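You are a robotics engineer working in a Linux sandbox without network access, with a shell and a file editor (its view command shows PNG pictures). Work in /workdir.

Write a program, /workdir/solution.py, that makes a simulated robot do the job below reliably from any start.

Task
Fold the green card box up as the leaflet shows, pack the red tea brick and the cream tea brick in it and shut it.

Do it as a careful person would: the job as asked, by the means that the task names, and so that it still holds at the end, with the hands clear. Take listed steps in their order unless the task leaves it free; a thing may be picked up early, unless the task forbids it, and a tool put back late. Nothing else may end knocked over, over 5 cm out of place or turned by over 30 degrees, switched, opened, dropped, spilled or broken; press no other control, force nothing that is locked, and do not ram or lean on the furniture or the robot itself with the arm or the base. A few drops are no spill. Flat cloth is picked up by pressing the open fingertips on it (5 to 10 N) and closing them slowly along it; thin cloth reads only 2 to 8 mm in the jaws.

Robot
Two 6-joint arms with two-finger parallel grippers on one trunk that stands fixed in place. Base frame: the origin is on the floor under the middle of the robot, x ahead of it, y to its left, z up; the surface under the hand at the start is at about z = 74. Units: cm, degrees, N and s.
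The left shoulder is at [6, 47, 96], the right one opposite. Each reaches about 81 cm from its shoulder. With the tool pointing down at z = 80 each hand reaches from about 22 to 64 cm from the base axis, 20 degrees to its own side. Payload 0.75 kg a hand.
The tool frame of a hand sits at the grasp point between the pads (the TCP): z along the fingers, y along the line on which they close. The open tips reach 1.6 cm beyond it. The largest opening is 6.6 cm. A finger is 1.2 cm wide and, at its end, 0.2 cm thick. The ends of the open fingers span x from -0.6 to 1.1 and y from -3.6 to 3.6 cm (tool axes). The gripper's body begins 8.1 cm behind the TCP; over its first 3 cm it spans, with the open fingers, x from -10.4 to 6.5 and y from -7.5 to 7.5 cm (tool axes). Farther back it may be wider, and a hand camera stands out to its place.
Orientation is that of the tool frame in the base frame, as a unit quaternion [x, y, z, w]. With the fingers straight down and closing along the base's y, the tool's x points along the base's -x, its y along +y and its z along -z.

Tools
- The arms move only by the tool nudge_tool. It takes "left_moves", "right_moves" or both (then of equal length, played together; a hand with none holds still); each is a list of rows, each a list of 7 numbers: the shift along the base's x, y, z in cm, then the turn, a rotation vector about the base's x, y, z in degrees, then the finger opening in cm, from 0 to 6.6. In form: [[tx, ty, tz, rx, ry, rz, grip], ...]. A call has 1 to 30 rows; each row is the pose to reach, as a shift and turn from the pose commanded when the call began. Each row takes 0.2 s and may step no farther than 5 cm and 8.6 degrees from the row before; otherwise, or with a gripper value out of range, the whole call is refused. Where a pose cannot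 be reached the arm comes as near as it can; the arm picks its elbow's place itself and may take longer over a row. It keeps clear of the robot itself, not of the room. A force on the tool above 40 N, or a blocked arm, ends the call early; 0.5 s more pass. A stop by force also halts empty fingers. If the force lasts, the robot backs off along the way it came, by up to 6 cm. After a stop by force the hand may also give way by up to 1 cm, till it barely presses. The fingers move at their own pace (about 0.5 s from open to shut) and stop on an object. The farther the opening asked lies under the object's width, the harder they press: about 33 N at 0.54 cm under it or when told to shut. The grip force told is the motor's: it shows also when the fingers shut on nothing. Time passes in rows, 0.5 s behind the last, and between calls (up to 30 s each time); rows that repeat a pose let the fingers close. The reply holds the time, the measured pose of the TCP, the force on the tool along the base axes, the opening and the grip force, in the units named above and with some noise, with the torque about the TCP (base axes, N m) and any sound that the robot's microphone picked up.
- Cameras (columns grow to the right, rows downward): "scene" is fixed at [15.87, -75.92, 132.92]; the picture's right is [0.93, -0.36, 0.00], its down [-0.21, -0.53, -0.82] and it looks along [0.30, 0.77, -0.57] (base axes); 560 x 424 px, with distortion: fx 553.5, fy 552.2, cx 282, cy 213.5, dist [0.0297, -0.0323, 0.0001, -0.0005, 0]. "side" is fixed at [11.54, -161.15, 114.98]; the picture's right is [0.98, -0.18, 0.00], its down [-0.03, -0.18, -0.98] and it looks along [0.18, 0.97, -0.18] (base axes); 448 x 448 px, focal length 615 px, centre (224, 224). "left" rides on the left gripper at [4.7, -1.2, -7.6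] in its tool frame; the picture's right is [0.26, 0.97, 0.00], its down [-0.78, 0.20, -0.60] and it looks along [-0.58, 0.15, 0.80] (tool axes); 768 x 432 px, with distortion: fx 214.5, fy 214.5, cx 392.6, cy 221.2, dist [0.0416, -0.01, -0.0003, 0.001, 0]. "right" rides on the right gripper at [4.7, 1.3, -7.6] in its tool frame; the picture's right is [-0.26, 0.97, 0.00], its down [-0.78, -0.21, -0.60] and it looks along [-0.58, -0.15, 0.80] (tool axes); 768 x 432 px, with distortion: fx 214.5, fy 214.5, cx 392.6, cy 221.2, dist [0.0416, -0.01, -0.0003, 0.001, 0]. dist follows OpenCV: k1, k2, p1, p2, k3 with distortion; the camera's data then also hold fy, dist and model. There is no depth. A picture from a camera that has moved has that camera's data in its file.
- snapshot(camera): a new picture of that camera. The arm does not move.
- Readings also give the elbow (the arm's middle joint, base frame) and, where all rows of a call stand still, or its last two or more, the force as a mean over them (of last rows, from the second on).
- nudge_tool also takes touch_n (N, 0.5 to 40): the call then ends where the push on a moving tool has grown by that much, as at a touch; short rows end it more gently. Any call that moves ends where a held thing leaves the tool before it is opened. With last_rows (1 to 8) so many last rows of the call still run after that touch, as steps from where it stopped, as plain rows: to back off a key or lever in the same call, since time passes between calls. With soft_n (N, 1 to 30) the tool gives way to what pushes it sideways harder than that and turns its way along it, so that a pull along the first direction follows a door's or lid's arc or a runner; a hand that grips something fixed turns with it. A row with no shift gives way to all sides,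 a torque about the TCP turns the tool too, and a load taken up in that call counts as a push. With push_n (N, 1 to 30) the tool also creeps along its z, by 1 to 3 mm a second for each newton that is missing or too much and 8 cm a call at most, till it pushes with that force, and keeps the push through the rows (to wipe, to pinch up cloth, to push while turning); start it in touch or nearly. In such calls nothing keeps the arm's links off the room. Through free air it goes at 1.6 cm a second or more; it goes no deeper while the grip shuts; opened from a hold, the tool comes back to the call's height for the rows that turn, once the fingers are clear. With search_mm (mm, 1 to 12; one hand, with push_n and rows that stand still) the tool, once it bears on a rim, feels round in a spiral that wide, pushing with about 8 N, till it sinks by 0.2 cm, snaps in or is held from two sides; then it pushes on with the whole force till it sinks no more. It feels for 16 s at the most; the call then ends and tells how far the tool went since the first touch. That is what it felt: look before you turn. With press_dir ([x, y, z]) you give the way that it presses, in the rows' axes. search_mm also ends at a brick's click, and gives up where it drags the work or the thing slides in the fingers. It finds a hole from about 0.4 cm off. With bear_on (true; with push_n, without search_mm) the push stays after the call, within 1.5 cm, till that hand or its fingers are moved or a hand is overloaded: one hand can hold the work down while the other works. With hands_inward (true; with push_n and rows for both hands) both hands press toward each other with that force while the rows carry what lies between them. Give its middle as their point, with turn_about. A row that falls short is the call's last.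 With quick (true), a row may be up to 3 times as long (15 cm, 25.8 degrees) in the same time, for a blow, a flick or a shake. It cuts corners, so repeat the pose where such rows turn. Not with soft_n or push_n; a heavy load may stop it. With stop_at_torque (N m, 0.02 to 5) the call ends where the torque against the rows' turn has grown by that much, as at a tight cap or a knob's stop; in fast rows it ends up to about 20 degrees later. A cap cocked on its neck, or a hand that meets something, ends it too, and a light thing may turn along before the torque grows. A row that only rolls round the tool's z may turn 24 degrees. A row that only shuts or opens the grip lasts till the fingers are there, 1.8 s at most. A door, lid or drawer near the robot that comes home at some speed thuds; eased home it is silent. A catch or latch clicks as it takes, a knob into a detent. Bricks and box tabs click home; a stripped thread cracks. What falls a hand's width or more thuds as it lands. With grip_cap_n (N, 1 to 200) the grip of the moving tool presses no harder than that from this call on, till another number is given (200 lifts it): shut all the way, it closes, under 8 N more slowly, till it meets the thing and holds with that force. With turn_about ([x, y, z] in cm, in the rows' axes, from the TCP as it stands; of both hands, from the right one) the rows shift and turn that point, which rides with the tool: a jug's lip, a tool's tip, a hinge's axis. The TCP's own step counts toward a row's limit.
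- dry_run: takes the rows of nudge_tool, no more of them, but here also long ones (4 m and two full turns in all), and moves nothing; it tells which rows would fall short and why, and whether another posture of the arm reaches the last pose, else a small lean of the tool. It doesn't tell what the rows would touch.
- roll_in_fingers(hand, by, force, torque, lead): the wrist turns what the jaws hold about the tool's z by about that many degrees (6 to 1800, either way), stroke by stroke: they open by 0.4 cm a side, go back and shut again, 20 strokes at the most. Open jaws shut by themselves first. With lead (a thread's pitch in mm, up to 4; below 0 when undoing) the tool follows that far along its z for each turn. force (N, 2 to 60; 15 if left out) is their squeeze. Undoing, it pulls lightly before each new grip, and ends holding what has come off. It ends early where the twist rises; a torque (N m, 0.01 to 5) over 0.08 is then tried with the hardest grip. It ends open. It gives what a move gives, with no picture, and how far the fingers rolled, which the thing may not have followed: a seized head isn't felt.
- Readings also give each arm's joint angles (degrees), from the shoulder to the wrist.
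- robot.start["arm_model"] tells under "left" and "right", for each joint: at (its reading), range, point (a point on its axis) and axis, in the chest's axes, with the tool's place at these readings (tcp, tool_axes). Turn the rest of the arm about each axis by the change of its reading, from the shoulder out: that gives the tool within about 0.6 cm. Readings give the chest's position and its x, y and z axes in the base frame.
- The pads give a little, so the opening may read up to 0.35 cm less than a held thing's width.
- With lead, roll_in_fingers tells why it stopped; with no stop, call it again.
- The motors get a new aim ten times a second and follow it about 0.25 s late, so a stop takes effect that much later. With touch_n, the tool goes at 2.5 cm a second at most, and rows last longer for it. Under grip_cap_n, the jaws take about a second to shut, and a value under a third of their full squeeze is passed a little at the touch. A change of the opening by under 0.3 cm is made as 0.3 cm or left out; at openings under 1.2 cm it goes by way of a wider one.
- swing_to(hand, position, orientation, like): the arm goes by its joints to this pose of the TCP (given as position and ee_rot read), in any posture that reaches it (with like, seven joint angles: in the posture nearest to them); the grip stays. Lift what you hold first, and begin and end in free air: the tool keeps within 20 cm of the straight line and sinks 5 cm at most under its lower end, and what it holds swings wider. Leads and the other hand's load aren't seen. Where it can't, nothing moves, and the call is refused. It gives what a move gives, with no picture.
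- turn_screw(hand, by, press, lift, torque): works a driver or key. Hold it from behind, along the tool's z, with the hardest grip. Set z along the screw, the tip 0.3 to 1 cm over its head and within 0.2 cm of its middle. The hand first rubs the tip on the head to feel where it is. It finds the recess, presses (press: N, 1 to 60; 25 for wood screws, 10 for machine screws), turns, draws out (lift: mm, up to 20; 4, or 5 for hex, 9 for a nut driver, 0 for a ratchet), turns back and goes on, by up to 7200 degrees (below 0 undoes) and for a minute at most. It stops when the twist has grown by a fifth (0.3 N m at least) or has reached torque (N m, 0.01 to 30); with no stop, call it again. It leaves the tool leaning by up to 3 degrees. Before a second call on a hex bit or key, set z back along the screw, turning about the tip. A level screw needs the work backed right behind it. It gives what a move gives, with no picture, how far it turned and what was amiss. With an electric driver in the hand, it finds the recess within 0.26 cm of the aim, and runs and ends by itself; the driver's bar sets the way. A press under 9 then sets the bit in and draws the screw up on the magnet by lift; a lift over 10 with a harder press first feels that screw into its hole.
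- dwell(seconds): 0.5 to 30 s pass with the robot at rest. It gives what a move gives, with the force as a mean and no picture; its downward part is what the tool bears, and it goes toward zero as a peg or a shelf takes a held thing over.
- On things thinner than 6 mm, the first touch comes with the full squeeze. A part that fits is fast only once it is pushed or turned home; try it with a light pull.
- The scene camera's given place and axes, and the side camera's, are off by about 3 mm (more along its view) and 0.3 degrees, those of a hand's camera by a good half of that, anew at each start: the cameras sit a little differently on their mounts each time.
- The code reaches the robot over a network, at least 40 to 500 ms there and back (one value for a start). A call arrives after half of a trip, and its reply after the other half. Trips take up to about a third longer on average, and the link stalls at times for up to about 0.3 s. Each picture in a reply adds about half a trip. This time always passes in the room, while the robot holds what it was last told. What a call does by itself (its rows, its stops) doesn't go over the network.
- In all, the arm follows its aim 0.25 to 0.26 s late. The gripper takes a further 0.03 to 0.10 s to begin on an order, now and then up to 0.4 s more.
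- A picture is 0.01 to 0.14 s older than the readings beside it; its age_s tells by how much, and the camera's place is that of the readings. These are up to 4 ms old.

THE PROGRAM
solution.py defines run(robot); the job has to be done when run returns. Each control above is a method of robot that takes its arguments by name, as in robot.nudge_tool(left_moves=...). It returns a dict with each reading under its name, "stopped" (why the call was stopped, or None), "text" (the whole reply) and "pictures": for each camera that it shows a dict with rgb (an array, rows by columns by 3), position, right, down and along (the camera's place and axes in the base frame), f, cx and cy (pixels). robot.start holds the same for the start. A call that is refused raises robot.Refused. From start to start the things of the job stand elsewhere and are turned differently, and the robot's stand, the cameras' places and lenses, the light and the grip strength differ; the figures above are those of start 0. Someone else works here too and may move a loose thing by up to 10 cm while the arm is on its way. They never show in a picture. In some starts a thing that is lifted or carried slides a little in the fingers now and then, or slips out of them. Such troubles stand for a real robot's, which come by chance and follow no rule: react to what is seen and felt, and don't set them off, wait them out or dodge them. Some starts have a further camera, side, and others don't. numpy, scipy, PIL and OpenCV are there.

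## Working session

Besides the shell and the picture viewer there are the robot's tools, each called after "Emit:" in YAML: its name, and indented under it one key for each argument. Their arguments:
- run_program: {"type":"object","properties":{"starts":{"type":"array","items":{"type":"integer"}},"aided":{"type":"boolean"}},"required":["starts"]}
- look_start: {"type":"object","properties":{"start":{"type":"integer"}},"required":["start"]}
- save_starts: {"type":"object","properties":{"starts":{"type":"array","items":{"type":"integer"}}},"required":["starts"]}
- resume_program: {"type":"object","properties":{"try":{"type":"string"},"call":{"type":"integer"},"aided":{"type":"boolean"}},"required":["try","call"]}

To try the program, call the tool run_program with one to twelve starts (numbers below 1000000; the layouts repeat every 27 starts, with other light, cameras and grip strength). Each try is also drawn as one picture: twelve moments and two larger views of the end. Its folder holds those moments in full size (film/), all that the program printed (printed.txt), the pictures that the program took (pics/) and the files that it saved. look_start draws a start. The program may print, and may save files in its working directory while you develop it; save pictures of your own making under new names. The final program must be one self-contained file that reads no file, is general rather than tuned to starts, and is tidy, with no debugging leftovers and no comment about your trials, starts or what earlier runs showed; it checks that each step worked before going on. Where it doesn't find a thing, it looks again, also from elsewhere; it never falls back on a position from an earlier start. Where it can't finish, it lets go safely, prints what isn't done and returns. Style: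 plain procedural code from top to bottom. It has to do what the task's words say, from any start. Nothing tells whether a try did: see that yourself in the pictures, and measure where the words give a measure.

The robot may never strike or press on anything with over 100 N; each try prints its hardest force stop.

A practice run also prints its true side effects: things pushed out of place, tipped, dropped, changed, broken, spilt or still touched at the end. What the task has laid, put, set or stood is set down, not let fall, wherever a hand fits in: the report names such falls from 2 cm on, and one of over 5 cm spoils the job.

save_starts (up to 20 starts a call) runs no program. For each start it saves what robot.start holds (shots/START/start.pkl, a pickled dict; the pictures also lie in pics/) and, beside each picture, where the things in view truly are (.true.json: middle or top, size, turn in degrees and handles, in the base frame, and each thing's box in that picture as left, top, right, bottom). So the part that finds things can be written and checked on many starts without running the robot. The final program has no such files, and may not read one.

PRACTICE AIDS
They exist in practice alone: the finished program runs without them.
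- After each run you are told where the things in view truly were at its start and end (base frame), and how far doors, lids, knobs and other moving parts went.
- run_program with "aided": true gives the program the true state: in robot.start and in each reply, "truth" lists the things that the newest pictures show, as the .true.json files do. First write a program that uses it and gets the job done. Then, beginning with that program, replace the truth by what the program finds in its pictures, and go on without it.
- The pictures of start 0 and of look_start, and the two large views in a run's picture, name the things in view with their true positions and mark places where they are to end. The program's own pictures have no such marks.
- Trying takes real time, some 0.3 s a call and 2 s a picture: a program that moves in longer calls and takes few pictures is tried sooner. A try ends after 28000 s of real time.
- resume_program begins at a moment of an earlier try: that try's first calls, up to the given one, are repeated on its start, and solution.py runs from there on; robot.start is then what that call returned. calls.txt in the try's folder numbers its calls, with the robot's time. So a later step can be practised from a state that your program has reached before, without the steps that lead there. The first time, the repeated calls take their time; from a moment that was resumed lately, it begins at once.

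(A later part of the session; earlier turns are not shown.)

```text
truly, parts that move: green card box right side turns from 90 (shut) to 0 (open) degrees: 0 at the start, 0 to 138.3 on the way, 89.7 at the end; green card box right back ear turns from 90 (shut) to 0 (open) degrees: 0 at the start, -8.3 to 145.6 on the way, 89.3 at the end; green card box right front ear turns from 90 (shut) to 0 (open) degrees: -0 at the start, -8.3 to 146.6 on the way, 89.5 at the end; green card box back wall turns from 90 (shut) to 0 (open) degrees: -0 at the start, -1 to 90.6 on the way, 87.1 at the end; green card box right lid wing turns from 90 (shut) to 0 (open) degrees: 0 at the start, 0 to 154.1 on the way, 91.3 at the end; green card box front wall turns from 90 (shut) to 0 (open) degrees: -0 at the start, -3.9 to 90.7 on the way, 89.3 at the end; green card box wall top turns from 90 (shut) to 0 (open) degrees: -0 at the start, -0.2 to 104.6 on the way, 86.9 at the end; green card box inner wall turns from 90 (shut) to 0 (open) degrees: 0 at the start, 0 to 107.6 on the way, 92.1 at the end

start 280: the program ran to its end; ended at 1635 s after 633 calls; force stops 0; side effects: none; picture: runs/104_start280/film.png
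truly, at the start (base frame, cm): green card box middle [34.4, 5.6, 74.1], turned 5.0 degrees; tea brick middle [59.4, -21.7, 74.8], turned -167.0 degrees; green card box inside top [34.4, 5.8, 74.3], turned 5.0 degrees; tea brick middle [37.1, -27.0, 74.8], turned 93.0 degrees; green card box back wall middle [33.7, 14.6, 74.1], turned to -0.0 degrees (shut 90.0, open 0.0); green card box right side middle [44.1, 6.4, 74.1], turned to 0.0 degrees (shut 90.0, open 0.0); green card box front wall middle [35.2, -3.3, 74.1], turned to -0.0 degrees (shut 90.0, open 0.0); green card box left side middle [24.7, 4.8, 74.1], turned to -0.0 degrees (shut 90.0, open 0.0); green card box right back ear middle [43.3, 15.3, 74.1], turned to 0.0 degrees (shut 90.0, open 0.0); green card box wall top middle [35.4, -5.7, 74.1], turned to -0.0 degrees (shut 90.0, open 0.0); green card box left back ear middle [24.0, 13.7, 74.1], turned to 0.0 degrees (shut 90.0, open 0.0); green card box right front ear middle [44.8, -2.7, 74.1], turned to -0.0 degrees (shut 90.0, open 0.0); green card box left front ear middle [25.5, -4.3, 74.1], turned to -0.0 degrees (shut 90.0, open 0.0); green card box inner wall middle [35.6, -8.1, 74.1], turned to 0.0 degrees (shut 90.0, open 0.0); green card box lid middle [33.0, 23.0, 74.1], turned to -0.0 degrees (shut 90.0, open 0.0); green card box right lid wing middle [41.7, 24.0, 74.1], turned to 0.0 degrees (shut 90.0, open 0.0)
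truly, at the end (base frame, cm): green card box middle [43.7, 6.0, 74.1], turned 19.0 degrees; tea brick middle [42.6, 9.7, 75.1], turned -162.0 degrees; green card box inside top [43.6, 6.1, 74.3], turned 19.0 degrees; tea brick middle [43.9, 4.3, 75.1], turned -162.0 degrees; green card box left back ear middle [36.5, 10.5, 76.2], turned to 89.3 degrees (shut 90.0, open 0.0); green card box back wall middle [41.4, 12.6, 76.2], turned to 86.8 degrees (shut 90.0, open 0.0); green card box right back ear middle [46.6, 13.9, 76.2], turned to 89.3 degrees (shut 90.0, open 0.0); green card box lid middle [43.5, 6.7, 78.4], turned to 92.0 degrees (shut 90.0, open 0.0); green card box left lid wing middle [36.8, 4.1, 76.9], turned to 91.8 degrees (shut 90.0, open 0.0); green card box left side middle [36.4, 3.5, 76.2], turned to 89.5 degrees (shut 90.0, open 0.0); green card box right lid wing middle [50.3, 8.7, 76.9], turned to 91.6 degrees (shut 90.0, open 0.0); green card box right side middle [50.9, 8.4, 76.2], turned to 89.6 degrees (shut 90.0, open 0.0); green card box left front ear middle [41.0, -1.9, 76.2], turned to 89.5 degrees (shut 90.0, open 0.0); green card box wall top middle [45.8, -0.3, 78.3], turned to 86.7 degrees (shut 90.0, open 0.0); green card box lid flap middle [45.5, 0.5, 76.9], turned to 87.1 degrees (shut 90.0, open 0.0); green card box inner wall middle [45.7, 0.1, 76.3], turned to 92.3 degrees (shut 90.0, open 0.0)
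truly, parts that move: green card box back wall turns from 90 (shut) to 0 (open) degrees: -0 at the start, -0.9 to 90.8 on the way, 86.8 at the end; green card box right side turns from 90 (shut) to 0 (open) degrees: 0 at the start, 0 to 135.7 on the way, 89.6 at the end; green card box front wall turns from 90 (shut) to 0 (open) degrees: -0 at the start, -1.9 to 91.9 on the way, 89.3 at the end; green card box left side turns from 90 (shut) to 0 (open) degrees: -0 at the start, -0 to 137.9 on the way, 89.5 at the end; green card box right back ear turns from 90 (shut) to 0 (open) degrees: 0 at the start, -2.9 to 146.5 on the way, 89.3 at the end; green card box wall top turns from 90 (shut) to 0 (open) degrees: -0 at the start, -0.2 to 101.8 on the way, 86.7 at the end; green card box left back ear turns from 90 (shut) to 0 (open) degrees: 0 at the start, -7.6 to 147 on the way, 89.3 at the end; green card box right front ear turns from 90 (shut) to 0 (open) degrees: -0 at the start, -2.9 to 146.6 on the way, 89.5 at the end

start 281: the program ran to its end; ended at 1621 s after 667 calls; force stops 0; side effects: none; picture: runs/104_start281/film.png
truly, at the start (base frame, cm): green card box middle [47.8, -0.2, 74.1], turned -12.0 degrees; tea brick middle [37.6, -34.7, 74.8], turned 93.0 degrees; green card box inside top [47.9, 0.0, 74.3], turned -12.0 degrees; tea brick middle [49.3, -32.3, 74.8], turned -127.0 degrees; green card box left side middle [38.3, 1.8, 74.1], turned to 0.0 degrees (shut 90.0, open 0.0); green card box left back ear middle [40.2, 10.5, 74.1], turned to 0.0 degrees (shut 90.0, open 0.0); green card box left front ear middle [36.5, -7.2, 74.1], turned to -0.0 degrees (shut 90.0, open 0.0); green card box back wall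 middle [49.7, 8.6, 74.1], turned to -0.0 degrees (shut 90.0, open 0.0); green card box front wall middle [46.0, -9.0, 74.1], turned to -0.0 degrees (shut 90.0, open 0.0); green card box wall top middle [45.5, -11.3, 74.1], turned to -0.0 degrees (shut 90.0, open 0.0); green card box left lid wing middle [42.9, 18.9, 74.1], turned to 0.0 degrees (shut 90.0, open 0.0); green card box inner wall middle [45.0, -13.6, 74.1], turned to 0.0 degrees (shut 90.0, open 0.0); green card box lid middle [51.4, 16.9, 74.1], turned to 0.0 degrees (shut 90.0, open 0.0); green card box right side middle [57.3, -2.2, 74.1], turned to 0.0 degrees (shut 90.0, open 0.0); green card box right back ear middle [59.1, 6.6, 74.1], turned to 0.0 degrees (shut 90.0, open 0.0); green card box right front ear middle [55.5, -11.1, 74.1], turned to -0.0 degrees (shut 90.0, open 0.0)
truly, at the end (base frame, cm): green card box middle [44.1, 6.9, 74.1], turned 20.0 degrees; tea brick middle [43.0, 10.8, 75.1], turned -160.0 degrees; green card box inside top [44.1, 7.1, 74.3], turned 20.0 degrees; tea brick middle [44.6, 5.3, 75.1], turned 19.0 degrees; green card box left back ear middle [36.9, 11.3, 76.2], turned to 89.3 degrees (shut 90.0, open 0.0); green card box back wall middle [41.8, 13.5, 76.2], turned to 87.0 degrees (shut 90.0, open 0.0); green card box right back ear middle [46.9, 14.9, 76.2], turned to 89.3 degrees (shut 90.0, open 0.0); green card box lid middle [43.9, 7.6, 78.2], turned to 93.9 degrees (shut 90.0, open 0.0); green card box left lid wing middle [37.2, 4.9, 76.6], turned to 90.4 degrees (shut 90.0, open 0.0); green card box left side middle [36.9, 4.3, 76.2], turned to 89.6 degrees (shut 90.0, open 0.0); green card box right lid wing middle [50.7, 9.8, 76.6], turned to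 91.6 degrees (shut 90.0, open 0.0); green card box right side middle [51.4, 9.5, 76.2], turned to 89.6 degrees (shut 90.0, open 0.0); green card box left front ear middle [41.6, -1.0, 76.2], turned to 89.5 degrees (shut 90.0, open 0.0); green card box wall top middle [46.4, 0.7, 78.3], turned to 85.7 degrees (shut 90.0, open 0.0); green card box lid flap middle [46.1, 1.5, 76.4], turned to 85.6 degrees (shut 90.0, open 0.0); green card box inner wall middle [46.2, 1.0, 76.3], turned to 93.3 degrees (shut 90.0, open 0.0)
truly, parts that move: green card box left side turns from 90 (shut) to 0 (open) degrees: 0 at the start, 0 to 136.2 on the way, 89.6 at the end; green card box left back ear turns from 90 (shut) to 0 (open) degrees: 0 at the start, -3.8 to 146.8 on the way, 89.3 at the end; green card box left front ear turns from 90 (shut) to 0 (open) degrees: -0 at the start, -3.8 to 145.8 on the way, 89.5 at the end; green card box back wall turns from 90 (shut) to 0 (open) degrees: -0 at the start, -0.7 to 90.6 on the way, 87 at the end; green card box front wall turns from 90 (shut) to 0 (open) degrees: -0 at the start, -1.8 to 91.6 on the way, 89.3 at the end; green card box wall top turns from 90 (shut) to 0 (open) degrees: -0 at the start, -0.2 to 105.9 on the way, 85.7 at the end; green card box left lid wing turns from 90 (shut) to 0 (open) degrees: 0 at the start, 0 to 152.1 on the way, 90.4 at the end; green card box inner wall turns from 90 (shut) to 0 (open) degrees: 0 at the start, 0 to 107.4 on the way, 93.3 at the end
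Looking again: the brick has been moved.

start 284: the program ran to its end; ended at 1525 s after 669 calls; force stops 1, the hardest at 40 N; side effects: none; picture: runs/104_start284/film.png
truly, at the start (base frame, cm): green card box middle [36.4, -0.9, 74.1], turned -13.0 degrees; tea brick middle [30.7, -26.0, 74.8], turned 25.0 degrees; green card box inside top [36.5, -0.7, 74.3], turned -13.0 degrees; tea brick middle [48.4, -27.4, 74.8], turned 7.0 degrees; green card box left side middle [27.0, 1.4, 74.1], turned to 0.0 degrees (shut 90.0, open 0.0); green card box left back ear middle [29.1, 10.0, 74.1], turned to 0.0 degrees (shut 90.0, open 0.0); green card box back wall middle [38.5, 7.9, 74.1], turned to -0.0 degrees (shut 90.0, open 0.0); green card box left front ear middle [24.9, -7.5, 74.1], turned to -0.0 degrees (shut 90.0, open 0.0); green card box left lid wing middle [32.1, 18.4, 74.1], turned to 0.0 degrees (shut 90.0, open 0.0); green card box inner wall middle [33.2, -14.2, 74.1], turned to 0.0 degrees (shut 90.0, open 0.0); green card box right front ear middle [43.7, -12.0, 74.1], turned to -0.0 degrees (shut 90.0, open 0.0); green card box front wall middle [34.3, -9.6, 74.1], turned to -0.0 degrees (shut 90.0, open 0.0); green card box lid middle [40.5, 16.1, 74.1], turned to 0.0 degrees (shut 90.0, open 0.0); green card box wall top middle [33.8, -11.9, 74.1], turned to -0.0 degrees (shut 90.0, open 0.0); green card box right side middle [45.9, -3.1, 74.1], turned to 0.0 degrees (shut 90.0, open 0.0); green card box right back ear middle [47.9, 5.5, 74.1], turned to 0.0 degrees (shut 90.0, open 0.0)
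truly, at the end (base frame, cm): green card box middle [43.3, 8.3, 74.1], turned 19.0 degrees; tea brick middle [42.1, 12.2, 75.1], turned 18.0 degrees; green card box inside top [43.3, 8.4, 74.3], turned 19.0 degrees; tea brick middle [43.7, 6.7, 75.1], turned 19.0 degrees; green card box left back ear middle [36.1, 12.8, 76.2], turned to 89.3 degrees (shut 90.0, open 0.0); green card box back wall middle [41.0, 14.9, 76.2], turned to 87.1 degrees (shut 90.0, open 0.0); green card box right back ear middle [46.2, 16.2, 76.2], turned to 89.3 degrees (shut 90.0, open 0.0); green card box lid middle [43.1, 8.9, 78.0], turned to 95.4 degrees (shut 90.0, open 0.0); green card box left lid wing middle [36.4, 6.4, 76.4], turned to 90.2 degrees (shut 90.0, open 0.0); green card box left side middle [36.1, 5.8, 76.2], turned to 89.7 degrees (shut 90.0, open 0.0); green card box right lid wing middle [49.9, 11.1, 76.4], turned to 92.1 degrees (shut 90.0, open 0.0); green card box right side middle [50.6, 10.8, 76.2], turned to 89.7 degrees (shut 90.0, open 0.0); green card box wall top middle [45.5, 2.0, 78.3], turned to 86.4 degrees (shut 90.0, open 0.0); green card box lid flap middle [45.2, 2.8, 76.1], turned to 84.1 degrees (shut 90.0, open 0.0); green card box left front ear middle [40.7, 0.4, 76.2], turned to 89.5 degrees (shut 90.0, open 0.0); green card box inner wall middle [45.3, 2.4, 76.3], turned to 92.5 degrees (shut 90.0, open 0.0)
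truly, parts that move: green card box left side turns from 90 (shut) to 0 (open) degrees: 0 at the start, 0 to 142.2 on the way, 89.7 at the end; green card box left back ear turns from 90 (shut) to 0 (open) degrees: 0 at the start, -17.7 to 146.1 on the way, 89.3 at the end; green card box back wall turns from 90 (shut) to 0 (open) degrees: -0 at the start, -0.9 to 90.7 on the way, 87.1 at the end; green card box left front ear turns from 90 (shut) to 0 (open) degrees: -0 at the start, -17.7 to 144.1 on the way, 89.5 at the end; green card box left lid wing turns from 90 (shut) to 0 (open) degrees: 0 at the start, 0 to 151.4 on the way, 90.2 at the end; green card box inner wall turns from 90 (shut) to 0 (open) degrees: 0 at the start, 0 to 102.4 on the way, 92.5 at the end; green card box right front ear turns from 90 (shut) to 0 (open) degrees: -0 at the start, -9.8 to 144.8 on the way, 89.5 at the end; green card box front wall turns from 90 (shut) to 0 (open) degrees: -0 at the start, -3.8 to 90.9 on the way, 89.3 at the end
Looking again: stopped in row 2 (left hand): the force on the tool passed its limit at 40 N (the readings are from after the stop); the commanded pose is now the measured one.
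Looking again: stopped in row 9 (right hand): the held thing left the tool; the commanded pose is now the measured one.

start 285: the program ran to its end; ended at 1380 s after 626 calls; force stops 0; side effects: none; picture: runs/104_start285/film.png
truly, at the start (base frame, cm): green card box middle [44.3, 1.5, 74.1], turned -8.0 degrees; tea brick middle [42.3, -27.4, 74.8], turned -71.0 degrees; green card box inside top [44.3, 1.7, 74.3], turned -8.0 degrees; tea brick middle [58.2, -27.2, 74.8], turned -93.0 degrees; green card box left side middle [34.6, 2.8, 74.1], turned to 0.0 degrees (shut 90.0, open 0.0); green card box left back ear middle [35.9, 11.6, 74.1], turned to 0.0 degrees (shut 90.0, open 0.0); green card box left front ear middle [33.4, -6.2, 74.1], turned to -0.0 degrees (shut 90.0, open 0.0); green card box back wall middle [45.5, 10.4, 74.1], turned to -0.0 degrees (shut 90.0, open 0.0); green card box front wall middle [43.0, -7.4, 74.1], turned to -0.0 degrees (shut 90.0, open 0.0); green card box left lid wing middle [38.0, 20.2, 74.1], turned to 0.0 degrees (shut 90.0, open 0.0); green card box wall top middle [42.7, -9.8, 74.1], turned to -0.0 degrees (shut 90.0, open 0.0); green card box inner wall middle [42.4, -12.1, 74.1], turned to 0.0 degrees (shut 90.0, open 0.0); green card box lid middle [46.6, 18.7, 74.1], turned to 0.0 degrees (shut 90.0, open 0.0); green card box right side middle [53.9, 0.2, 74.1], turned to 0.0 degrees (shut 90.0, open 0.0); green card box right front ear middle [52.6, -8.9, 74.1], turned to -0.0 degrees (shut 90.0, open 0.0); green card box right back ear middle [55.1, 9.0, 74.1], turned to 0.0 degrees (shut 90.0, open 0.0)
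truly, at the end (base frame, cm): green card box middle [44.0, 6.4, 74.1], turned 19.0 degrees; tea brick middle [42.8, 10.1, 75.1], turned 17.0 degrees; green card box inside top [44.0, 6.6, 74.3], turned 19.0 degrees; tea brick middle [44.9, 4.7, 75.1], turned -162.0 degrees; green card box left back ear middle [36.9, 10.9, 76.2], turned to 89.3 degrees (shut 90.0, open 0.0); green card box back wall middle [41.7, 13.1, 76.2], turned to 87.0 degrees (shut 90.0, open 0.0); green card box right back ear middle [46.9, 14.4, 76.2], turned to 89.3 degrees (shut 90.0, open 0.0); green card box lid middle [43.8, 7.1, 78.1], turned to 94.4 degrees (shut 90.0, open 0.0); green card box left lid wing middle [37.1, 4.6, 76.6], turned to 92.3 degrees (shut 90.0, open 0.0); green card box left side middle [36.8, 3.9, 76.2], turned to 89.6 degrees (shut 90.0, open 0.0); green card box right lid wing middle [50.6, 9.2, 76.6], turned to 91.5 degrees (shut 90.0, open 0.0); green card box right side middle [51.3, 8.9, 76.2], turned to 89.6 degrees (shut 90.0, open 0.0); green card box left front ear middle [41.4, -1.5, 76.2], turned to 89.5 degrees (shut 90.0, open 0.0); green card box wall top middle [46.2, 0.2, 78.3], turned to 87.5 degrees (shut 90.0, open 0.0); green card box lid flap middle [45.9, 1.0, 76.3], turned to 85.1 degrees (shut 90.0, open 0.0); green card box inner wall middle [46.1, 0.5, 76.3], turned to 91.5 degrees (shut 90.0, open 0.0)
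truly, parts that move: green card box left side turns from 90 (shut) to 0 (open) degrees: 0 at the start, 0 to 138.4 on the way, 89.6 at the end; green card box left back ear turns from 90 (shut) to 0 (open) degrees: 0 at the start, -8.5 to 146.5 on the way, 89.3 at the end; green card box left front ear turns from 90 (shut) to 0 (open) degrees: -0 at the start, -8.5 to 146.2 on the way, 89.5 at the end; green card box back wall turns from 90 (shut) to 0 (open) degrees: -0 at the start, -0.8 to 90.6 on the way, 87 at the end; green card box front wall turns from 90 (shut) to 0 (open) degrees: -0 at the start, -2.8 to 90.7 on the way, 89.3 at the end; green card box left lid wing turns from 90 (shut) to 0 (open) degrees: 0 at the start, -0.3 to 155.5 on the way, 92.3 at the end; green card box wall top turns from 90 (shut) to 0 (open) degrees: -0 at the start, -0.1 to 98.2 on the way, 87.5 at the end; green card box inner wall turns from 90 (shut) to 0 (open) degrees: 0 at the start, 0 to 109 on the way, 91.5 at the end
Looking again: the brick has been moved.

start 288: the program ran to its end; ended at 1308 s after 592 calls; force stops 0; side effects: none; picture: runs/104_start288/film.png
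truly, at the start (base frame, cm): green card box middle [33.6, 0.4, 74.1], turned 33.0 degrees; tea brick middle [56.5, -35.0, 74.8], turned -24.0 degrees; green card box inside top [33.5, 0.5, 74.3], turned 33.0 degrees; tea brick middle [34.8, -23.2, 74.8], turned -101.0 degrees; green card box back wall middle [28.6, 7.9, 74.1], turned to -0.0 degrees (shut 90.0, open 0.0); green card box left side middle [25.5, -5.0, 74.1], turned to 0.0 degrees (shut 90.0, open 0.0); green card box left back ear middle [20.6, 2.5, 74.1], turned to 0.0 degrees (shut 90.0, open 0.0); green card box left front ear middle [30.5, -12.6, 74.1], turned to -0.0 degrees (shut 90.0, open 0.0); green card box lid middle [23.9, 14.9, 74.1], turned to -0.0 degrees (shut 90.0, open 0.0); green card box front wall middle [38.5, -7.1, 74.1], turned to -0.0 degrees (shut 90.0, open 0.0); green card box right side middle [41.7, 5.7, 74.1], turned to 0.0 degrees (shut 90.0, open 0.0); green card box right back ear middle [36.7, 13.1, 74.1], turned to 0.0 degrees (shut 90.0, open 0.0); green card box left lid wing middle [16.5, 10.3, 74.1], turned to 0.0 degrees (shut 90.0, open 0.0); green card box inner wall middle [41.1, -11.1, 74.1], turned to 0.0 degrees (shut 90.0, open 0.0); green card box wall top middle [39.8, -9.1, 74.1], turned to -0.0 degrees (shut 90.0, open 0.0); green card box right lid wing middle [31.1, 19.9, 74.1], turned to 0.0 degrees (shut 90.0, open 0.0)
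truly, at the end (base frame, cm): green card box middle [43.7, 6.0, 74.1], turned 19.0 degrees; tea brick middle [42.5, 9.7, 75.1], turned 19.0 degrees; green card box inside top [43.6, 6.2, 74.3], turned 19.0 degrees; tea brick middle [44.0, 4.1, 75.1], turned 20.0 degrees; green card box left back ear middle [36.5, 10.5, 76.2], turned to 89.3 degrees (shut 90.0, open 0.0); green card box back wall middle [41.4, 12.7, 76.2], turned to 86.8 degrees (shut 90.0, open 0.0); green card box right back ear middle [46.6, 14.0, 76.2], turned to 89.3 degrees (shut 90.0, open 0.0); green card box lid middle [43.5, 6.7, 78.4], turned to 91.8 degrees (shut 90.0, open 0.0); green card box left lid wing middle [36.8, 4.1, 76.9], turned to 91.7 degrees (shut 90.0, open 0.0); green card box left side middle [36.5, 3.5, 76.2], turned to 89.6 degrees (shut 90.0, open 0.0); green card box right lid wing middle [50.3, 8.7, 76.9], turned to 92.2 degrees (shut 90.0, open 0.0); green card box left front ear middle [41.0, -1.9, 76.2], turned to 89.5 degrees (shut 90.0, open 0.0); green card box right side middle [50.9, 8.5, 76.2], turned to 89.6 degrees (shut 90.0, open 0.0); green card box wall top middle [45.9, -0.2, 78.3], turned to 87.6 degrees (shut 90.0, open 0.0); green card box front wall middle [46.0, -0.5, 76.2], turned to 89.3 degrees (shut 90.0, open 0.0); green card box lid flap middle [45.6, 0.6, 77.0], turned to 87.3 degrees (shut 90.0, open 0.0)
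truly, parts that move: green card box back wall turns from 90 (shut) to 0 (open) degrees: -0 at the start, -1.1 to 90.9 on the way, 86.8 at the end; green card box left side turns from 90 (shut) to 0 (open) degrees: 0 at the start, 0 to 138.1 on the way, 89.6 at the end; green card box left back ear turns from 90 (shut) to 0 (open) degrees: 0 at the start, -7.9 to 146.8 on the way, 89.3 at the end; green card box left front ear turns from 90 (shut) to 0 (open) degrees: -0 at the start, -7.9 to 140.3 on the way, 89.5 at the end; green card box lid turns from 90 (shut) to 0 (open) degrees: -0 at the start, -5.8 to 92.7 on the way, 91.8 at the end; green card box front wall turns from 90 (shut) to 0 (open) degrees: -0 at the start, -1.8 to 91.5 on the way, 89.3 at the end; green card box right side turns from 90 (shut) to 0 (open) degrees: 0 at the start, 0 to 137.5 on the way, 89.6 at the end; green card box right back ear turns from 90 (shut) to 0 (open) degrees: 0 at the start, -6.7 to 146.9 on the way, 89.3 at the end

start 289: the program ran to its end; ended at 1362 s after 627 calls; force stops 0; side effects: none; picture: runs/104_start289/film.png
truly, at the start (base frame, cm): green card box middle [35.7, 18.2, 74.1], turned 71.0 degrees; tea brick middle [53.0, -0.8, 74.8], turned -149.0 degrees; green card box inside top [35.6, 18.3, 74.3], turned 71.0 degrees; tea brick middle [60.3, -17.8, 74.8], turned -140.0 degrees; green card box right side middle [38.8, 27.4, 74.1], turned to 0.0 degrees (shut 90.0, open 0.0); green card box back wall middle [27.2, 21.1, 74.1], turned to -0.0 degrees (shut 90.0, open 0.0); green card box right back ear middle [30.4, 30.2, 74.1], turned to 0.0 degrees (shut 90.0, open 0.0); green card box front wall middle [44.2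, 15.3, 74.1], turned to -0.0 degrees (shut 90.0, open 0.0); green card box right front ear middle [47.5, 24.5, 74.1], turned to -0.0 degrees (shut 90.0, open 0.0); green card box left side middle [32.6, 9.0, 74.1], turned to 0.0 degrees (shut 90.0, open 0.0); green card box wall top middle [46.5, 14.6, 74.1], turned to -0.0 degrees (shut 90.0, open 0.0); green card box left front ear middle [41.3, 6.1, 74.1], turned to -0.0 degrees (shut 90.0, open 0.0); green card box left back ear middle [24.2, 11.9, 74.1], turned to 0.0 degrees (shut 90.0, open 0.0); green card box inner wall middle [48.7, 13.8, 74.1], turned to 0.0 degrees (shut 90.0, open 0.0); green card box lid middle [19.2, 23.8, 74.1], turned to 0.0 degrees (shut 90.0, open 0.0); green card box right lid wing middle [21.8, 32.2, 74.1], turned to 0.0 degrees (shut 90.0, open 0.0)
truly, at the end (base frame, cm): green card box middle [43.5, 6.5, 74.1], turned 18.0 degrees; tea brick middle [42.2, 10.1, 75.1], turned -163.0 degrees; green card box inside top [43.5, 6.6, 74.3], turned 18.0 degrees; tea brick middle [43.9, 4.7, 75.1], turned -162.0 degrees; green card box left back ear middle [36.4, 11.2, 76.2], turned to 89.3 degrees (shut 90.0, open 0.0); green card box back wall middle [41.4, 13.2, 76.2], turned to 86.9 degrees (shut 90.0, open 0.0); green card box right back ear middle [46.6, 14.4, 76.2], turned to 89.3 degrees (shut 90.0, open 0.0); green card box lid middle [43.3, 7.2, 78.2], turned to 93.8 degrees (shut 90.0, open 0.0); green card box left lid wing middle [36.5, 4.8, 76.6], turned to 89.5 degrees (shut 90.0, open 0.0); green card box left side middle [36.2, 4.2, 76.2], turned to 89.6 degrees (shut 90.0, open 0.0); box leaflet middle [63.6, 38.9, 87.3], turned -59.0 degrees; green card box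 right lid wing middle [50.2, 9.1, 76.6], turned to 90.8 degrees (shut 90.0, open 0.0); green card box right side middle [50.8, 8.8, 76.2], turned to 89.6 degrees (shut 90.0, open 0.0); green card box left front ear middle [40.6, -1.3, 76.2], turned to 89.5 degrees (shut 90.0, open 0.0); green card box wall top middle [45.5, 0.2, 78.3], turned to 85.2 degrees (shut 90.0, open 0.0); green card box lid flap middle [45.2, 1.0, 76.5], turned to 85.6 degrees (shut 90.0, open 0.0)
truly, parts that move: green card box right side turns from 90 (shut) to 0 (open) degrees: 0 at the start, 0 to 138.1 on the way, 89.6 at the end; green card box back wall turns from 90 (shut) to 0 (open) degrees: -0 at the start, -0.8 to 90.6 on the way, 86.9 at the end; green card box right back ear turns from 90 (shut) to 0 (open) degrees: 0 at the start, -8 to 146.3 on the way, 89.3 at the end; green card box front wall turns from 90 (shut) to 0 (open) degrees: -0 at the start, -1.7 to 90.7 on the way, 89.3 at the end; green card box right front ear turns from 90 (shut) to 0 (open) degrees: -0 at the start, -8 to 143.9 on the way, 89.5 at the end; green card box left side turns from 90 (shut) to 0 (open) degrees: 0 at the start, 0 to 142.9 on the way, 89.6 at the end; green card box wall top turns from 90 (shut) to 0 (open) degrees: -0 at the start, -0.1 to 100 on the way, 85.2 at the end; green card box left front ear turns from 90 (shut) to 0 (open) degrees: -0 at the start, -14 to 146.3 on the way, 89.5 at the end

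start 290: the program ran to its end; ended at 1339 s after 617 calls; force stops 1, the hardest at 40 N; side effects: none; picture: runs/104_start290/film.png
truly, at the start (base frame, cm): green card box middle [40.9, 8.6, 74.1], turned 14.0 degrees; tea brick middle [40.4, -22.4, 74.8], turned -54.0 degrees; green card box inside top [40.9, 8.8, 74.3], turned 14.0 degrees; tea brick middle [54.5, -25.3, 74.8], turned -113.0 degrees; green card box left side middle [31.5, 6.3, 74.1], turned to 0.0 degrees (shut 90.0, open 0.0); green card box left back ear middle [29.4, 15.0, 74.1], turned to 0.0 degrees (shut 90.0, open 0.0); green card box back wall middle [38.8, 17.4, 74.1], turned to -0.0 degrees (shut 90.0, open 0.0); green card box left front ear middle [33.7, -2.5, 74.1], turned to -0.0 degrees (shut 90.0, open 0.0); green card box front wall middle [43.1, -0.1, 74.1], turned to -0.0 degrees (shut 90.0, open 0.0); green card box left lid wing middle [28.3, 23.8, 74.1], turned to 0.0 degrees (shut 90.0, open 0.0); green card box lid middle [36.8, 25.6, 74.1], turned to 0.0 degrees (shut 90.0, open 0.0); green card box wall top middle [43.6, -2.4, 74.1], turned to -0.0 degrees (shut 90.0, open 0.0); green card box right side middle [50.4, 10.9, 74.1], turned to 0.0 degrees (shut 90.0, open 0.0); green card box right back ear middle [48.3, 19.6, 74.1], turned to 0.0 degrees (shut 90.0, open 0.0); green card box inner wall middle [44.2, -4.7, 74.1], turned to 0.0 degrees (shut 90.0, open 0.0); green card box right front ear middle [52.5, 2.0, 74.1], turned to -0.0 degrees (shut 90.0, open 0.0)
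truly, at the end (base frame, cm): green card box middle [42.6, 8.7, 74.1], turned 19.0 degrees; tea brick middle [41.6, 12.4, 75.1], turned 19.0 degrees; green card box inside top [42.6, 8.9, 74.3], turned 19.0 degrees; tea brick middle [43.1, 7.1, 75.1], turned -162.0 degrees; green card box left back ear middle [35.5, 13.2, 76.2], turned to 89.3 degrees (shut 90.0, open 0.0); green card box back wall middle [40.4, 15.4, 76.2], turned to 86.8 degrees (shut 90.0, open 0.0); green card box right back ear middle [45.6, 16.7, 76.2], turned to 89.3 degrees (shut 90.0, open 0.0); green card box lid middle [42.4, 9.4, 78.4], turned to 91.6 degrees (shut 90.0, open 0.0); green card box left lid wing middle [35.7, 6.8, 76.9], turned to 90.1 degrees (shut 90.0, open 0.0); green card box left side middle [35.4, 6.2, 76.2], turned to 89.6 degrees (shut 90.0, open 0.0); green card box right lid wing middle [49.3, 11.4, 76.9], turned to 91.7 degrees (shut 90.0, open 0.0); green card box right side middle [49.9, 11.1, 76.2], turned to 89.6 degrees (shut 90.0, open 0.0); green card box wall top middle [44.8, 2.4, 78.3], turned to 89.6 degrees (shut 90.0, open 0.0); green card box lid flap middle [44.5, 3.2, 77.0], turned to 87.4 degrees (shut 90.0, open 0.0); green card box left front ear middle [39.9, 0.8, 76.2], turned to 89.5 degrees (shut 90.0, open 0.0); green card box inner wall middle [44.6, 2.8, 76.2], turned to 89.4 degrees (shut 90.0, open 0.0)
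truly, parts that move: green card box left side turns from 90 (shut) to 0 (open) degrees: 0 at the start, 0 to 141.6 on the way, 89.6 at the end; green card box left back ear turns from 90 (shut) to 0 (open) degrees: 0 at the start, -11.8 to 147.5 on the way, 89.3 at the end; green card box back wall turns from 90 (shut) to 0 (open) degrees: -0 at the start, -0.9 to 90.8 on the way, 86.8 at the end; green card box left front ear turns from 90 (shut) to 0 (open) degrees: -0 at the start, -11.6 to 142.4 on the way, 89.5 at the end; green card box front wall turns from 90 (shut) to 0 (open) degrees: -0 at the start, -2.5 to 91.1 on the way, 89.3 at the end; green card box left lid wing turns from 90 (shut) to 0 (open) degrees: 0 at the start, 0 to 151.6 on the way, 90.1 at the end; green card box lid turns from 90 (shut) to 0 (open) degrees: 0 at the start, -8.7 to 93.7 on the way, 91.6 at the end; green card box wall top turns from 90 (shut) to 0 (open) degrees: -0 at the start, -0.2 to 108.9 on the way, 89.6 at the end
Looking again: stopped in row 2 (left hand): the force on the tool passed its limit at 40 N (the readings are from after the stop); the commanded pose is now the measured one.

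start 294: the program ran to its end; ended at 1551 s after 699 calls; force stops 0; side effects: none; picture: runs/104_start294/film.png
truly, at the start (base frame, cm): green card box middle [48.9, -3.0, 74.1], turned 25.0 degrees; tea brick middle [35.5, -26.2, 74.8], turned 158.0 degrees; green card box inside top [48.8, -2.8, 74.3], turned 25.0 degrees; tea brick middle [54.3, -29.6, 74.8], turned 145.0 degrees; green card box left lid wing middle [33.5, 9.4, 74.1], turned to 0.0 degrees (shut 90.0, open 0.0); green card box left back ear middle [36.4, 1.0, 74.1], turned to 0.0 degrees (shut 90.0, open 0.0); green card box left front ear middle [44.0, -15.4, 74.1], turned to -0.0 degrees (shut 90.0, open 0.0); green card box lid middle [41.6, 12.8, 74.1], turned to 0.0 degrees (shut 90.0, open 0.0); green card box left side middle [40.1, -7.1, 74.1], turned to 0.0 degrees (shut 90.0, open 0.0); green card box back wall middle [45.1, 5.2, 74.1], turned to -0.0 degrees (shut 90.0, open 0.0); green card box lid flap middle [38.2, 20.1, 74.1], turned to 0.0 degrees (shut 90.0, open 0.0); green card box inner wall middle [54.7, -15.4, 74.1], turned to 0.0 degrees (shut 90.0, open 0.0); green card box wall top middle [53.7, -13.3, 74.1], turned to -0.0 degrees (shut 90.0, open 0.0); green card box front wall middle [52.7, -11.1, 74.1], turned to -0.0 degrees (shut 90.0, open 0.0); green card box right lid wing middle [49.4, 16.7, 74.1], turned to 0.0 degrees (shut 90.0, open 0.0); green card box right back ear middle [53.9, 9.2, 74.1], turned to 0.0 degrees (shut 90.0, open 0.0)
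truly, at the end (base frame, cm): green card box middle [44.4, 6.7, 74.1], turned 19.0 degrees; tea brick middle [43.3, 10.5, 75.1], turned 19.0 degrees; green card box inside top [44.3, 6.9, 74.3], turned 19.0 degrees; tea brick middle [44.6, 5.1, 75.1], turned -162.0 degrees; green card box left back ear middle [37.2, 11.3, 76.2], turned to 89.3 degrees (shut 90.0, open 0.0); green card box back wall middle [42.1, 13.4, 76.2], turned to 86.9 degrees (shut 90.0, open 0.0); green card box right back ear middle [47.3, 14.7, 76.2], turned to 89.3 degrees (shut 90.0, open 0.0); green card box lid middle [44.1, 7.4, 78.2], turned to 93.3 degrees (shut 90.0, open 0.0); green card box left lid wing middle [37.4, 4.9, 76.7], turned to 92.0 degrees (shut 90.0, open 0.0); green card box left side middle [37.1, 4.3, 76.2], turned to 89.6 degrees (shut 90.0, open 0.0); green card box right lid wing middle [51.0, 9.4, 76.7], turned to 92.4 degrees (shut 90.0, open 0.0); green card box right side middle [51.6, 9.2, 76.2], turned to 89.6 degrees (shut 90.0, open 0.0); green card box left front ear middle [41.6, -1.2, 76.2], turned to 89.5 degrees (shut 90.0, open 0.0); green card box wall top middle [46.5, 0.5, 78.3], turned to 83.5 degrees (shut 90.0, open 0.0); green card box lid flap middle [46.2, 1.2, 76.6], turned to 86.0 degrees (shut 90.0, open 0.0); green card box inner wall middle [46.3, 0.8, 76.3], turned to 95.4 degrees (shut 90.0, open 0.0)
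truly, parts that move: green card box left lid wing turns from 90 (shut) to 0 (open) degrees: 0 at the start, -0.9 to 154.8 on the way, 92 at the end; green card box left back ear turns from 90 (shut) to 0 (open) degrees: 0 at the start, -0.1 to 146.7 on the way, 89.3 at the end; green card box left front ear turns from 90 (shut) to 0 (open) degrees: -0 at the start, -1 to 143.7 on the way, 89.5 at the end; green card box lid turns from 90 (shut) to 0 (open) degrees: 0 at the start, -14.1 to 93.5 on the way, 93.3 at the end; green card box left side turns from 90 (shut) to 0 (open) degrees: 0 at the start, 0 to 133 on the way, 89.6 at the end; green card box back wall turns from 90 (shut) to 0 (open) degrees: -0 at the start, -0.9 to 90.7 on the way, 86.9 at the end; green card box lid flap turns from 90 (shut) to 0 (open) degrees: 0 at the start, -48.6 to 125.1 on the way, 86 at the end; green card box inner wall turns from 90 (shut) to 0 (open) degrees: 0 at the start, 0 to 108.5 on the way, 95.4 at the end
Looking again: the flap has not gone in.

start 295: the program ran to its end; ended at 1528 s after 653 calls; force stops 0; side effects: none; picture: runs/104_start295/film.png
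truly, at the start (base frame, cm): green card box middle [38.5, -2.9, 74.1], turned -29.0 degrees; tea brick middle [32.3, -22.6, 74.8], turned -22.0 degrees; green card box inside top [38.5, -2.8, 74.3], turned -29.0 degrees; tea brick middle [55.4, -33.1, 74.8], turned 53.0 degrees; green card box left back ear middle [34.4, 9.6, 74.1], turned to 0.0 degrees (shut 90.0, open 0.0); green card box left side middle [30.0, 1.9, 74.1], turned to 0.0 degrees (shut 90.0, open 0.0); green card box back wall middle [42.9, 4.9, 74.1], turned to -0.0 degrees (shut 90.0, open 0.0); green card box left lid wing middle [39.5, 16.8, 74.1], turned to 0.0 degrees (shut 90.0, open 0.0); green card box lid middle [47.0, 12.3, 74.1], turned to 0.0 degrees (shut 90.0, open 0.0); green card box left front ear middle [25.5, -6.1, 74.1], turned to -0.0 degrees (shut 90.0, open 0.0); green card box front wall middle [34.0, -10.7, 74.1], turned to -0.0 degrees (shut 90.0, open 0.0); green card box right back ear middle [51.3, 0.1, 74.1], turned to 0.0 degrees (shut 90.0, open 0.0); green card box right side middle [46.9, -7.7, 74.1], turned to 0.0 degrees (shut 90.0, open 0.0); green card box wall top middle [32.9, -12.8, 74.1], turned to -0.0 degrees (shut 90.0, open 0.0); green card box right lid wing middle [54.7, 8.2, 74.1], turned to 0.0 degrees (shut 90.0, open 0.0); green card box inner wall middle [31.7, -14.9, 74.1], turned to 0.0 degrees (shut 90.0, open 0.0)
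truly, at the end (base frame, cm): green card box middle [44.1, 4.8, 74.1], turned 18.0 degrees; tea brick middle [42.7, 8.4, 75.1], turned 18.0 degrees; green card box inside top [44.0, 5.0, 74.3], turned 18.0 degrees; tea brick middle [44.7, 3.1, 75.1], turned 18.0 degrees; green card box left back ear middle [37.0, 9.4, 76.2], turned to 89.3 degrees (shut 90.0, open 0.0); green card box back wall middle [41.9, 11.5, 76.2], turned to 86.8 degrees (shut 90.0, open 0.0); green card box right back ear middle [47.1, 12.7, 76.2], turned to 89.3 degrees (shut 90.0, open 0.0); green card box lid middle [43.9, 5.5, 78.4], turned to 92.1 degrees (shut 90.0, open 0.0); green card box left lid wing middle [37.1, 3.0, 76.8], turned to 89.6 degrees (shut 90.0, open 0.0); green card box left side middle [36.8, 2.5, 76.2], turned to 89.6 degrees (shut 90.0, open 0.0); green card box left front ear middle [41.3, -3.0, 76.2], turned to 89.5 degrees (shut 90.0, open 0.0); green card box right lid wing middle [50.7, 7.4, 76.8], turned to 93.6 degrees (shut 90.0, open 0.0); green card box right side middle [51.4, 7.2, 76.2], turned to 89.6 degrees (shut 90.0, open 0.0); green card box wall top middle [46.1, -1.5, 78.3], turned to 87.9 degrees (shut 90.0, open 0.0); green card box front wall middle [46.2, -1.8, 76.2], turned to 89.3 degrees (shut 90.0, open 0.0); green card box lid flap middle [45.9, -0.7, 76.9], turned to 87.0 degrees (shut 90.0, open 0.0)
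truly, parts that move: green card box left back ear turns from 90 (shut) to 0 (open) degrees: 0 at the start, -5 to 147 on the way, 89.3 at the end; green card box left side turns from 90 (shut) to 0 (open) degrees: 0 at the start, 0 to 136.7 on the way, 89.6 at the end; green card box back wall turns from 90 (shut) to 0 (open) degrees: -0 at the start, -1.2 to 90.8 on the way, 86.8 at the end; green card box left lid wing turns from 90 (shut) to 0 (open) degrees: 0 at the start, -0.1 to 150.6 on the way, 89.6 at the end; green card box lid turns from 90 (shut) to 0 (open) degrees: 0 at the start, -9.9 to 92.8 on the way, 92.1 at the end; green card box left front ear turns from 90 (shut) to 0 (open) degrees: -0 at the start, -5.1 to 145.6 on the way, 89.5 at the end; green card box front wall turns from 90 (shut) to 0 (open) degrees: -0 at the start, -1.8 to 91.7 on the way, 89.3 at the end; green card box right back ear turns from 90 (shut) to 0 (open) degrees: 0 at the start, -0.5 to 146.3 on the way, 89.3 at the end
```

```bash
cd /workdir && cmp solution.py dev/built_v15.py && echo same; cat dev/ends.py; ls runs/104_start271 runs/104_start271/film | head -40; for d in runs/104_start*; do echo "$d: $(cat $d/printed.txt | cut -c1-110 | tr '\n' '|')"; done
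```

```text
same
import sys,glob,cv2,numpy as np
ims=[]
for d in sorted(glob.glob(f'/workdir/runs/{int(sys.argv[1]):03d}_start*')):
    im=cv2.imread(sorted(glob.glob(d+'/film/11_*'))[0]); h,w=im.shape[:2]
    hsv=cv2.cvtColor(im,cv2.COLOR_BGR2HSV)
    c=im[int(h*0.40):int(h*0.78),int(w*0.35):int(w*0.73)]; c=cv2.resize(c,(320,242),interpolation=cv2.INTER_CUBIC)
    cv2.putText(c,d.split('start')[1],(4,18),0,0.6,(0,255,255),2); ims.append(c)
while len(ims)%4: ims.append(0*ims[0])
cv2.imwrite('/workdir/v.png',np.vstack([np.hstack(ims[i:i+4]) for i in range(0,len(ims),4)]))
runs/104_start271:
calls.txt
film
film.png
pics
printed.txt
solution.py

runs/104_start271/film:
00_0s.png
01_54s.png
02_97s.png
03_153s.png
04_254s.png
05_405s.png
06_573s.png
07_796s.png
08_983s.png
09_1227s.png
10_1444s.png
11_1704s.png
runs/104_start271: Looking again: the brick has been moved.|
runs/104_start274: 
runs/104_start275: 
runs/104_start280: 
runs/104_start281: Looking again: the brick has been moved.|
runs/104_start284: Looking again: stopped in row 2 (left hand): the force on the tool passed its limit at 40 N (the readings are |Looking again: stopped in row 9 (right hand): the held thing left the tool; the commanded pose is now the meas|
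runs/104_start285: Looking again: the brick has been moved.|
runs/104_start288: 
runs/104_start289: 
runs/104_start290: Looking again: stopped in row 2 (left hand): the force on the tool passed its limit at 40 N (the readings are |
runs/104_start294: Looking again: the flap has not gone in.|
runs/104_start295: 
```

View /workdir/runs/104_start284/film.png

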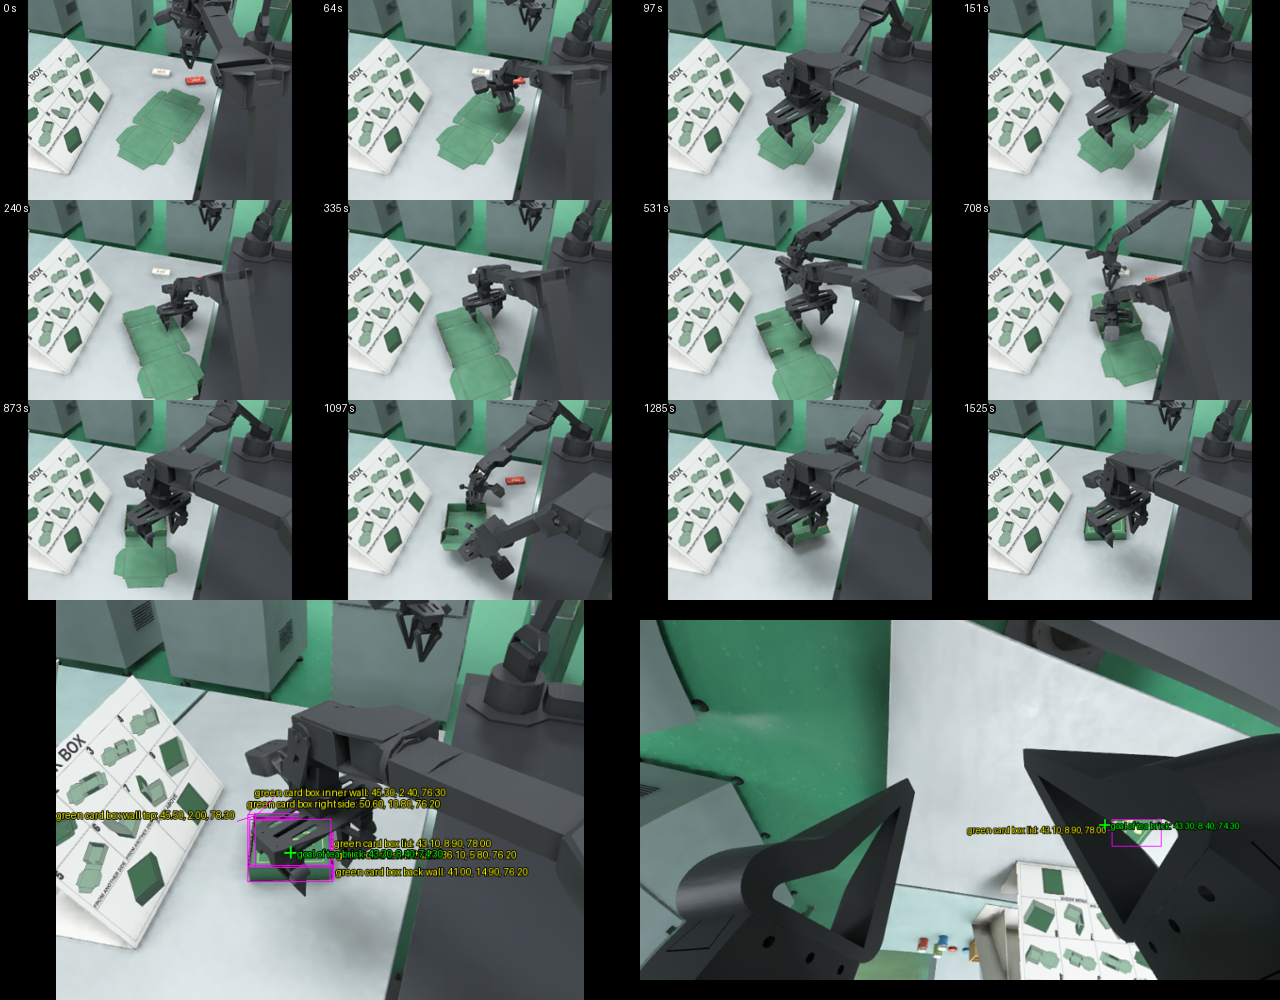

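```bash
cd /workdir && python3 dev/ends.py 104; tail -4 runs/104_start284/calls.txt | cut -c1-300; grep -n -i "stopped\|force\|left the tool" runs/104_start284/calls.txt runs/104_start290/calls.txt | cut -c1-260 | head -30; ls runs/104_start284/pics | tail -6
```

```text
666 1516.8 s nudge_tool
667 1520.2 s nudge_tool
668 1520.4 s snapshot
669 1524.8 s nudge_tool
697_right.json
697_right.png
713_right.json
713_right.png
730_left.json
730_left.png
```

View /workdir/v.png

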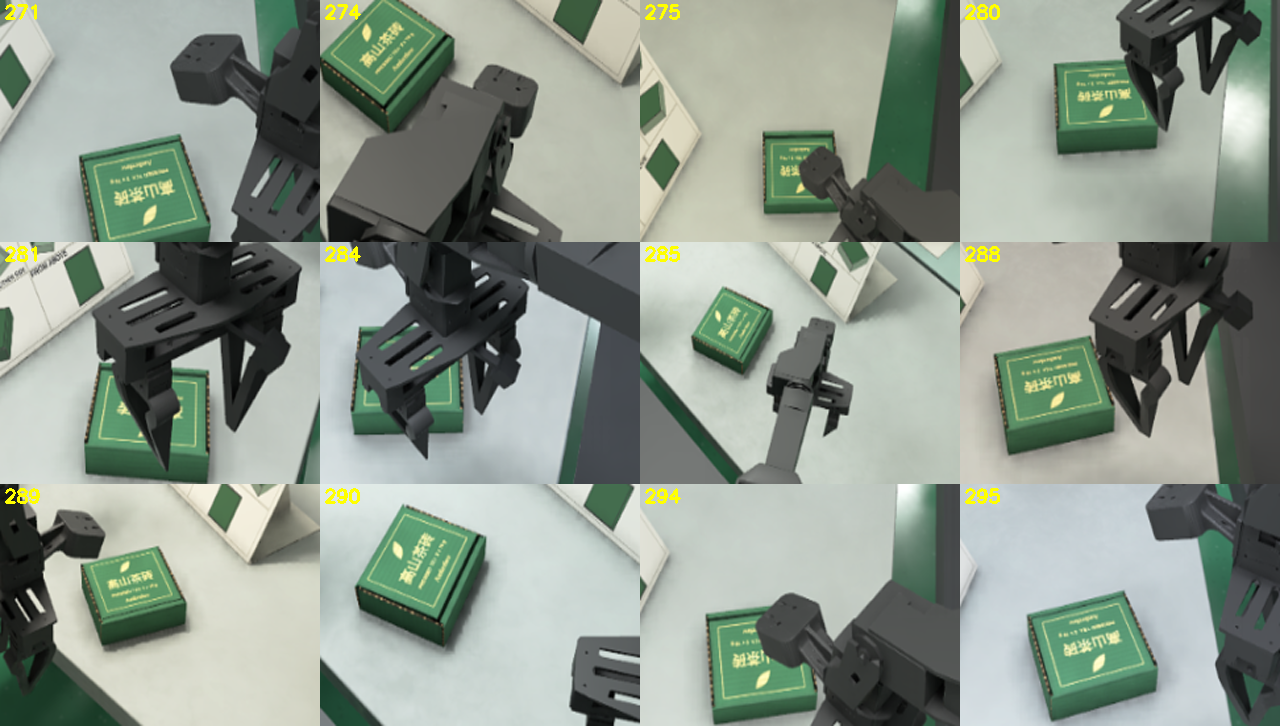

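```bash
cd /workdir && head -5 runs/104_start284/calls.txt; awk '{print $4}' runs/104_start284/calls.txt | sort | uniq -c; ls runs/104_start284/pics/*.png | sed 's/.*\///' | tr '\n' ' '; echo; cat runs/104_start284/pics/730_left.json | cut -c1-600; echo; ls runs/104_start290/pics/*.png | sed 's/.*\///' | tr '\n' ' '; grep -n "Looking again" solution.py; grep -n "the brick has been moved" solution.py; grep -n "left the tool" solution.py
```

```text
1 2.4 s nudge_tool
2 6.3 s nudge_tool
3 6.4 s snapshot
4 9.2 s nudge_tool
5 9.3 s snapshot
     14 dwell
    542 nudge_tool
    113 snapshot
000_left.png 000_right.png 000_scene.png 000_side.png 004_left.png 006_left.png 010_right.png 012_right.png 014_scene.png 017_right.png 019_right.png 023_right.png 028_left.png 030_left.png 034_left.png 038_right.png 041_right.png 043_right.png 067_right.png 069_right.png 083_right.png 098_right.png 112_right.png 125_right.png 127_right.png 130_right.png 142_right.png 144_right.png 148_left.png 156_left.png 158_left.png 180_left.png 184_right.png 186_right.png 190_left.png 202_left.png 214_left.png 224_left.png 226_left.png 229_left.png 241_left.png 243_left.png 246_right.png 249_right.png 254_left.png 267_left.png 272_left.png 285_left.png 290_left.png 292_left.png 306_left.png 309_left.png 312_left.png 319_left.png 323_left.png 327_right.png 329_right.png 345_right.png 350_left.png 357_left.png 360_left.png 365_right.png 382_right.png 386_left.png 390_right.png 409_right.png 412_left.png 415_left.png 420_right.png 447_right.png 450_left.png 458_left.png 461_right.png 467_left.png 477_left.png 484_left.png 496_left.png 498_left.png 501_left.png 509_left.png 521_left.png 524_left.png 526_left.png 534_left.png 536_left.png 550_left.png 552_left.png 560_left.png 573_left.png 579_left.png 581_left.png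 595_left.png 599_right.png 602_left.png 609_left.png 612_right.png 615_right.png 623_left.png 626_right.png 628_right.png 630_right.png 632_right.png 646_right.png 648_right.png 651_right.png 653_right.png 655_right.png 667_right.png 669_right.png 672_left.png 680_left.png 683_right.png 687_left.png 695_right.png 697_right.png 713_right.png 730_left.png 
{"position": [34.09, 17.47, 101.8], "right": [0.499, 0.8666, 0.0043], "down": [0.6918, -0.4013, 0.6004], "along": [0.522, -0.2966, -0.7998], "f": 214.5, "cx": 392.6, "cy": 221.2, "fy": 214.5, "dist": [0.0416, -0.01, -0.0003, 0.001, 0], "model": "radial", "age_s": 0.11}

000_left.png 000_right.png 000_scene.png 000_side.png 004_left.png 006_left.png 010_right.png 012_right.png 014_scene.png 017_right.png 020_right.png 024_right.png 029_left.png 031_left.png 035_left.png 039_right.png 042_right.png 046_left.png 071_left.png 082_left.png 085_left.png 096_left.png 099_left.png 101_left.png 113_left.png 115_left.png 118_left.png 125_left.png 128_left.png 151_left.png 155_right.png 157_right.png 161_left.png 172_left.png 186_left.png 188_left.png 190_left.png 201_left.png 203_left.png 206_right.png 211_left.png 226_left.png 230_right.png 234_left.png 246_left.png 252_left.png 265_left.png 269_left.png 271_left.png 279_left.png 283_left.png 287_right.png 299_right.png 304_left.png 311_left.png 314_left.png 318_right.png 337_right.png 341_left.png 346_right.png 365_right.png 369_left.png 371_left.png 376_right.png 412_right.png 416_left.png 423_left.png 426_right.png 431_left.png 442_left.png 448_left.png 461_left.png 463_left.png 466_left.png 474_left.png 486_left.png 488_left.png 490_left.png 496_left.png 498_left.png 512_left.png 514_left.png 520_left.png 522_left.png 536_left.png 542_left.png 555_left.png 559_right.png 562_left.png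 570_left.png 573_right.png 575_right.png 588_right.png 590_right.png 592_right.png 594_right.png 596_right.png 610_right.png 612_right.png 615_left.png 624_left.png 628_right.png 632_left.png 642_right.png 658_right.png 675_left.png 1074:            print(f'Looking again: {jam}.')
1908:        raise Jam('the brick has been moved')
190:        lost = re.search(r'row (\d+).*left the tool', reply['stopped'] or '')
```

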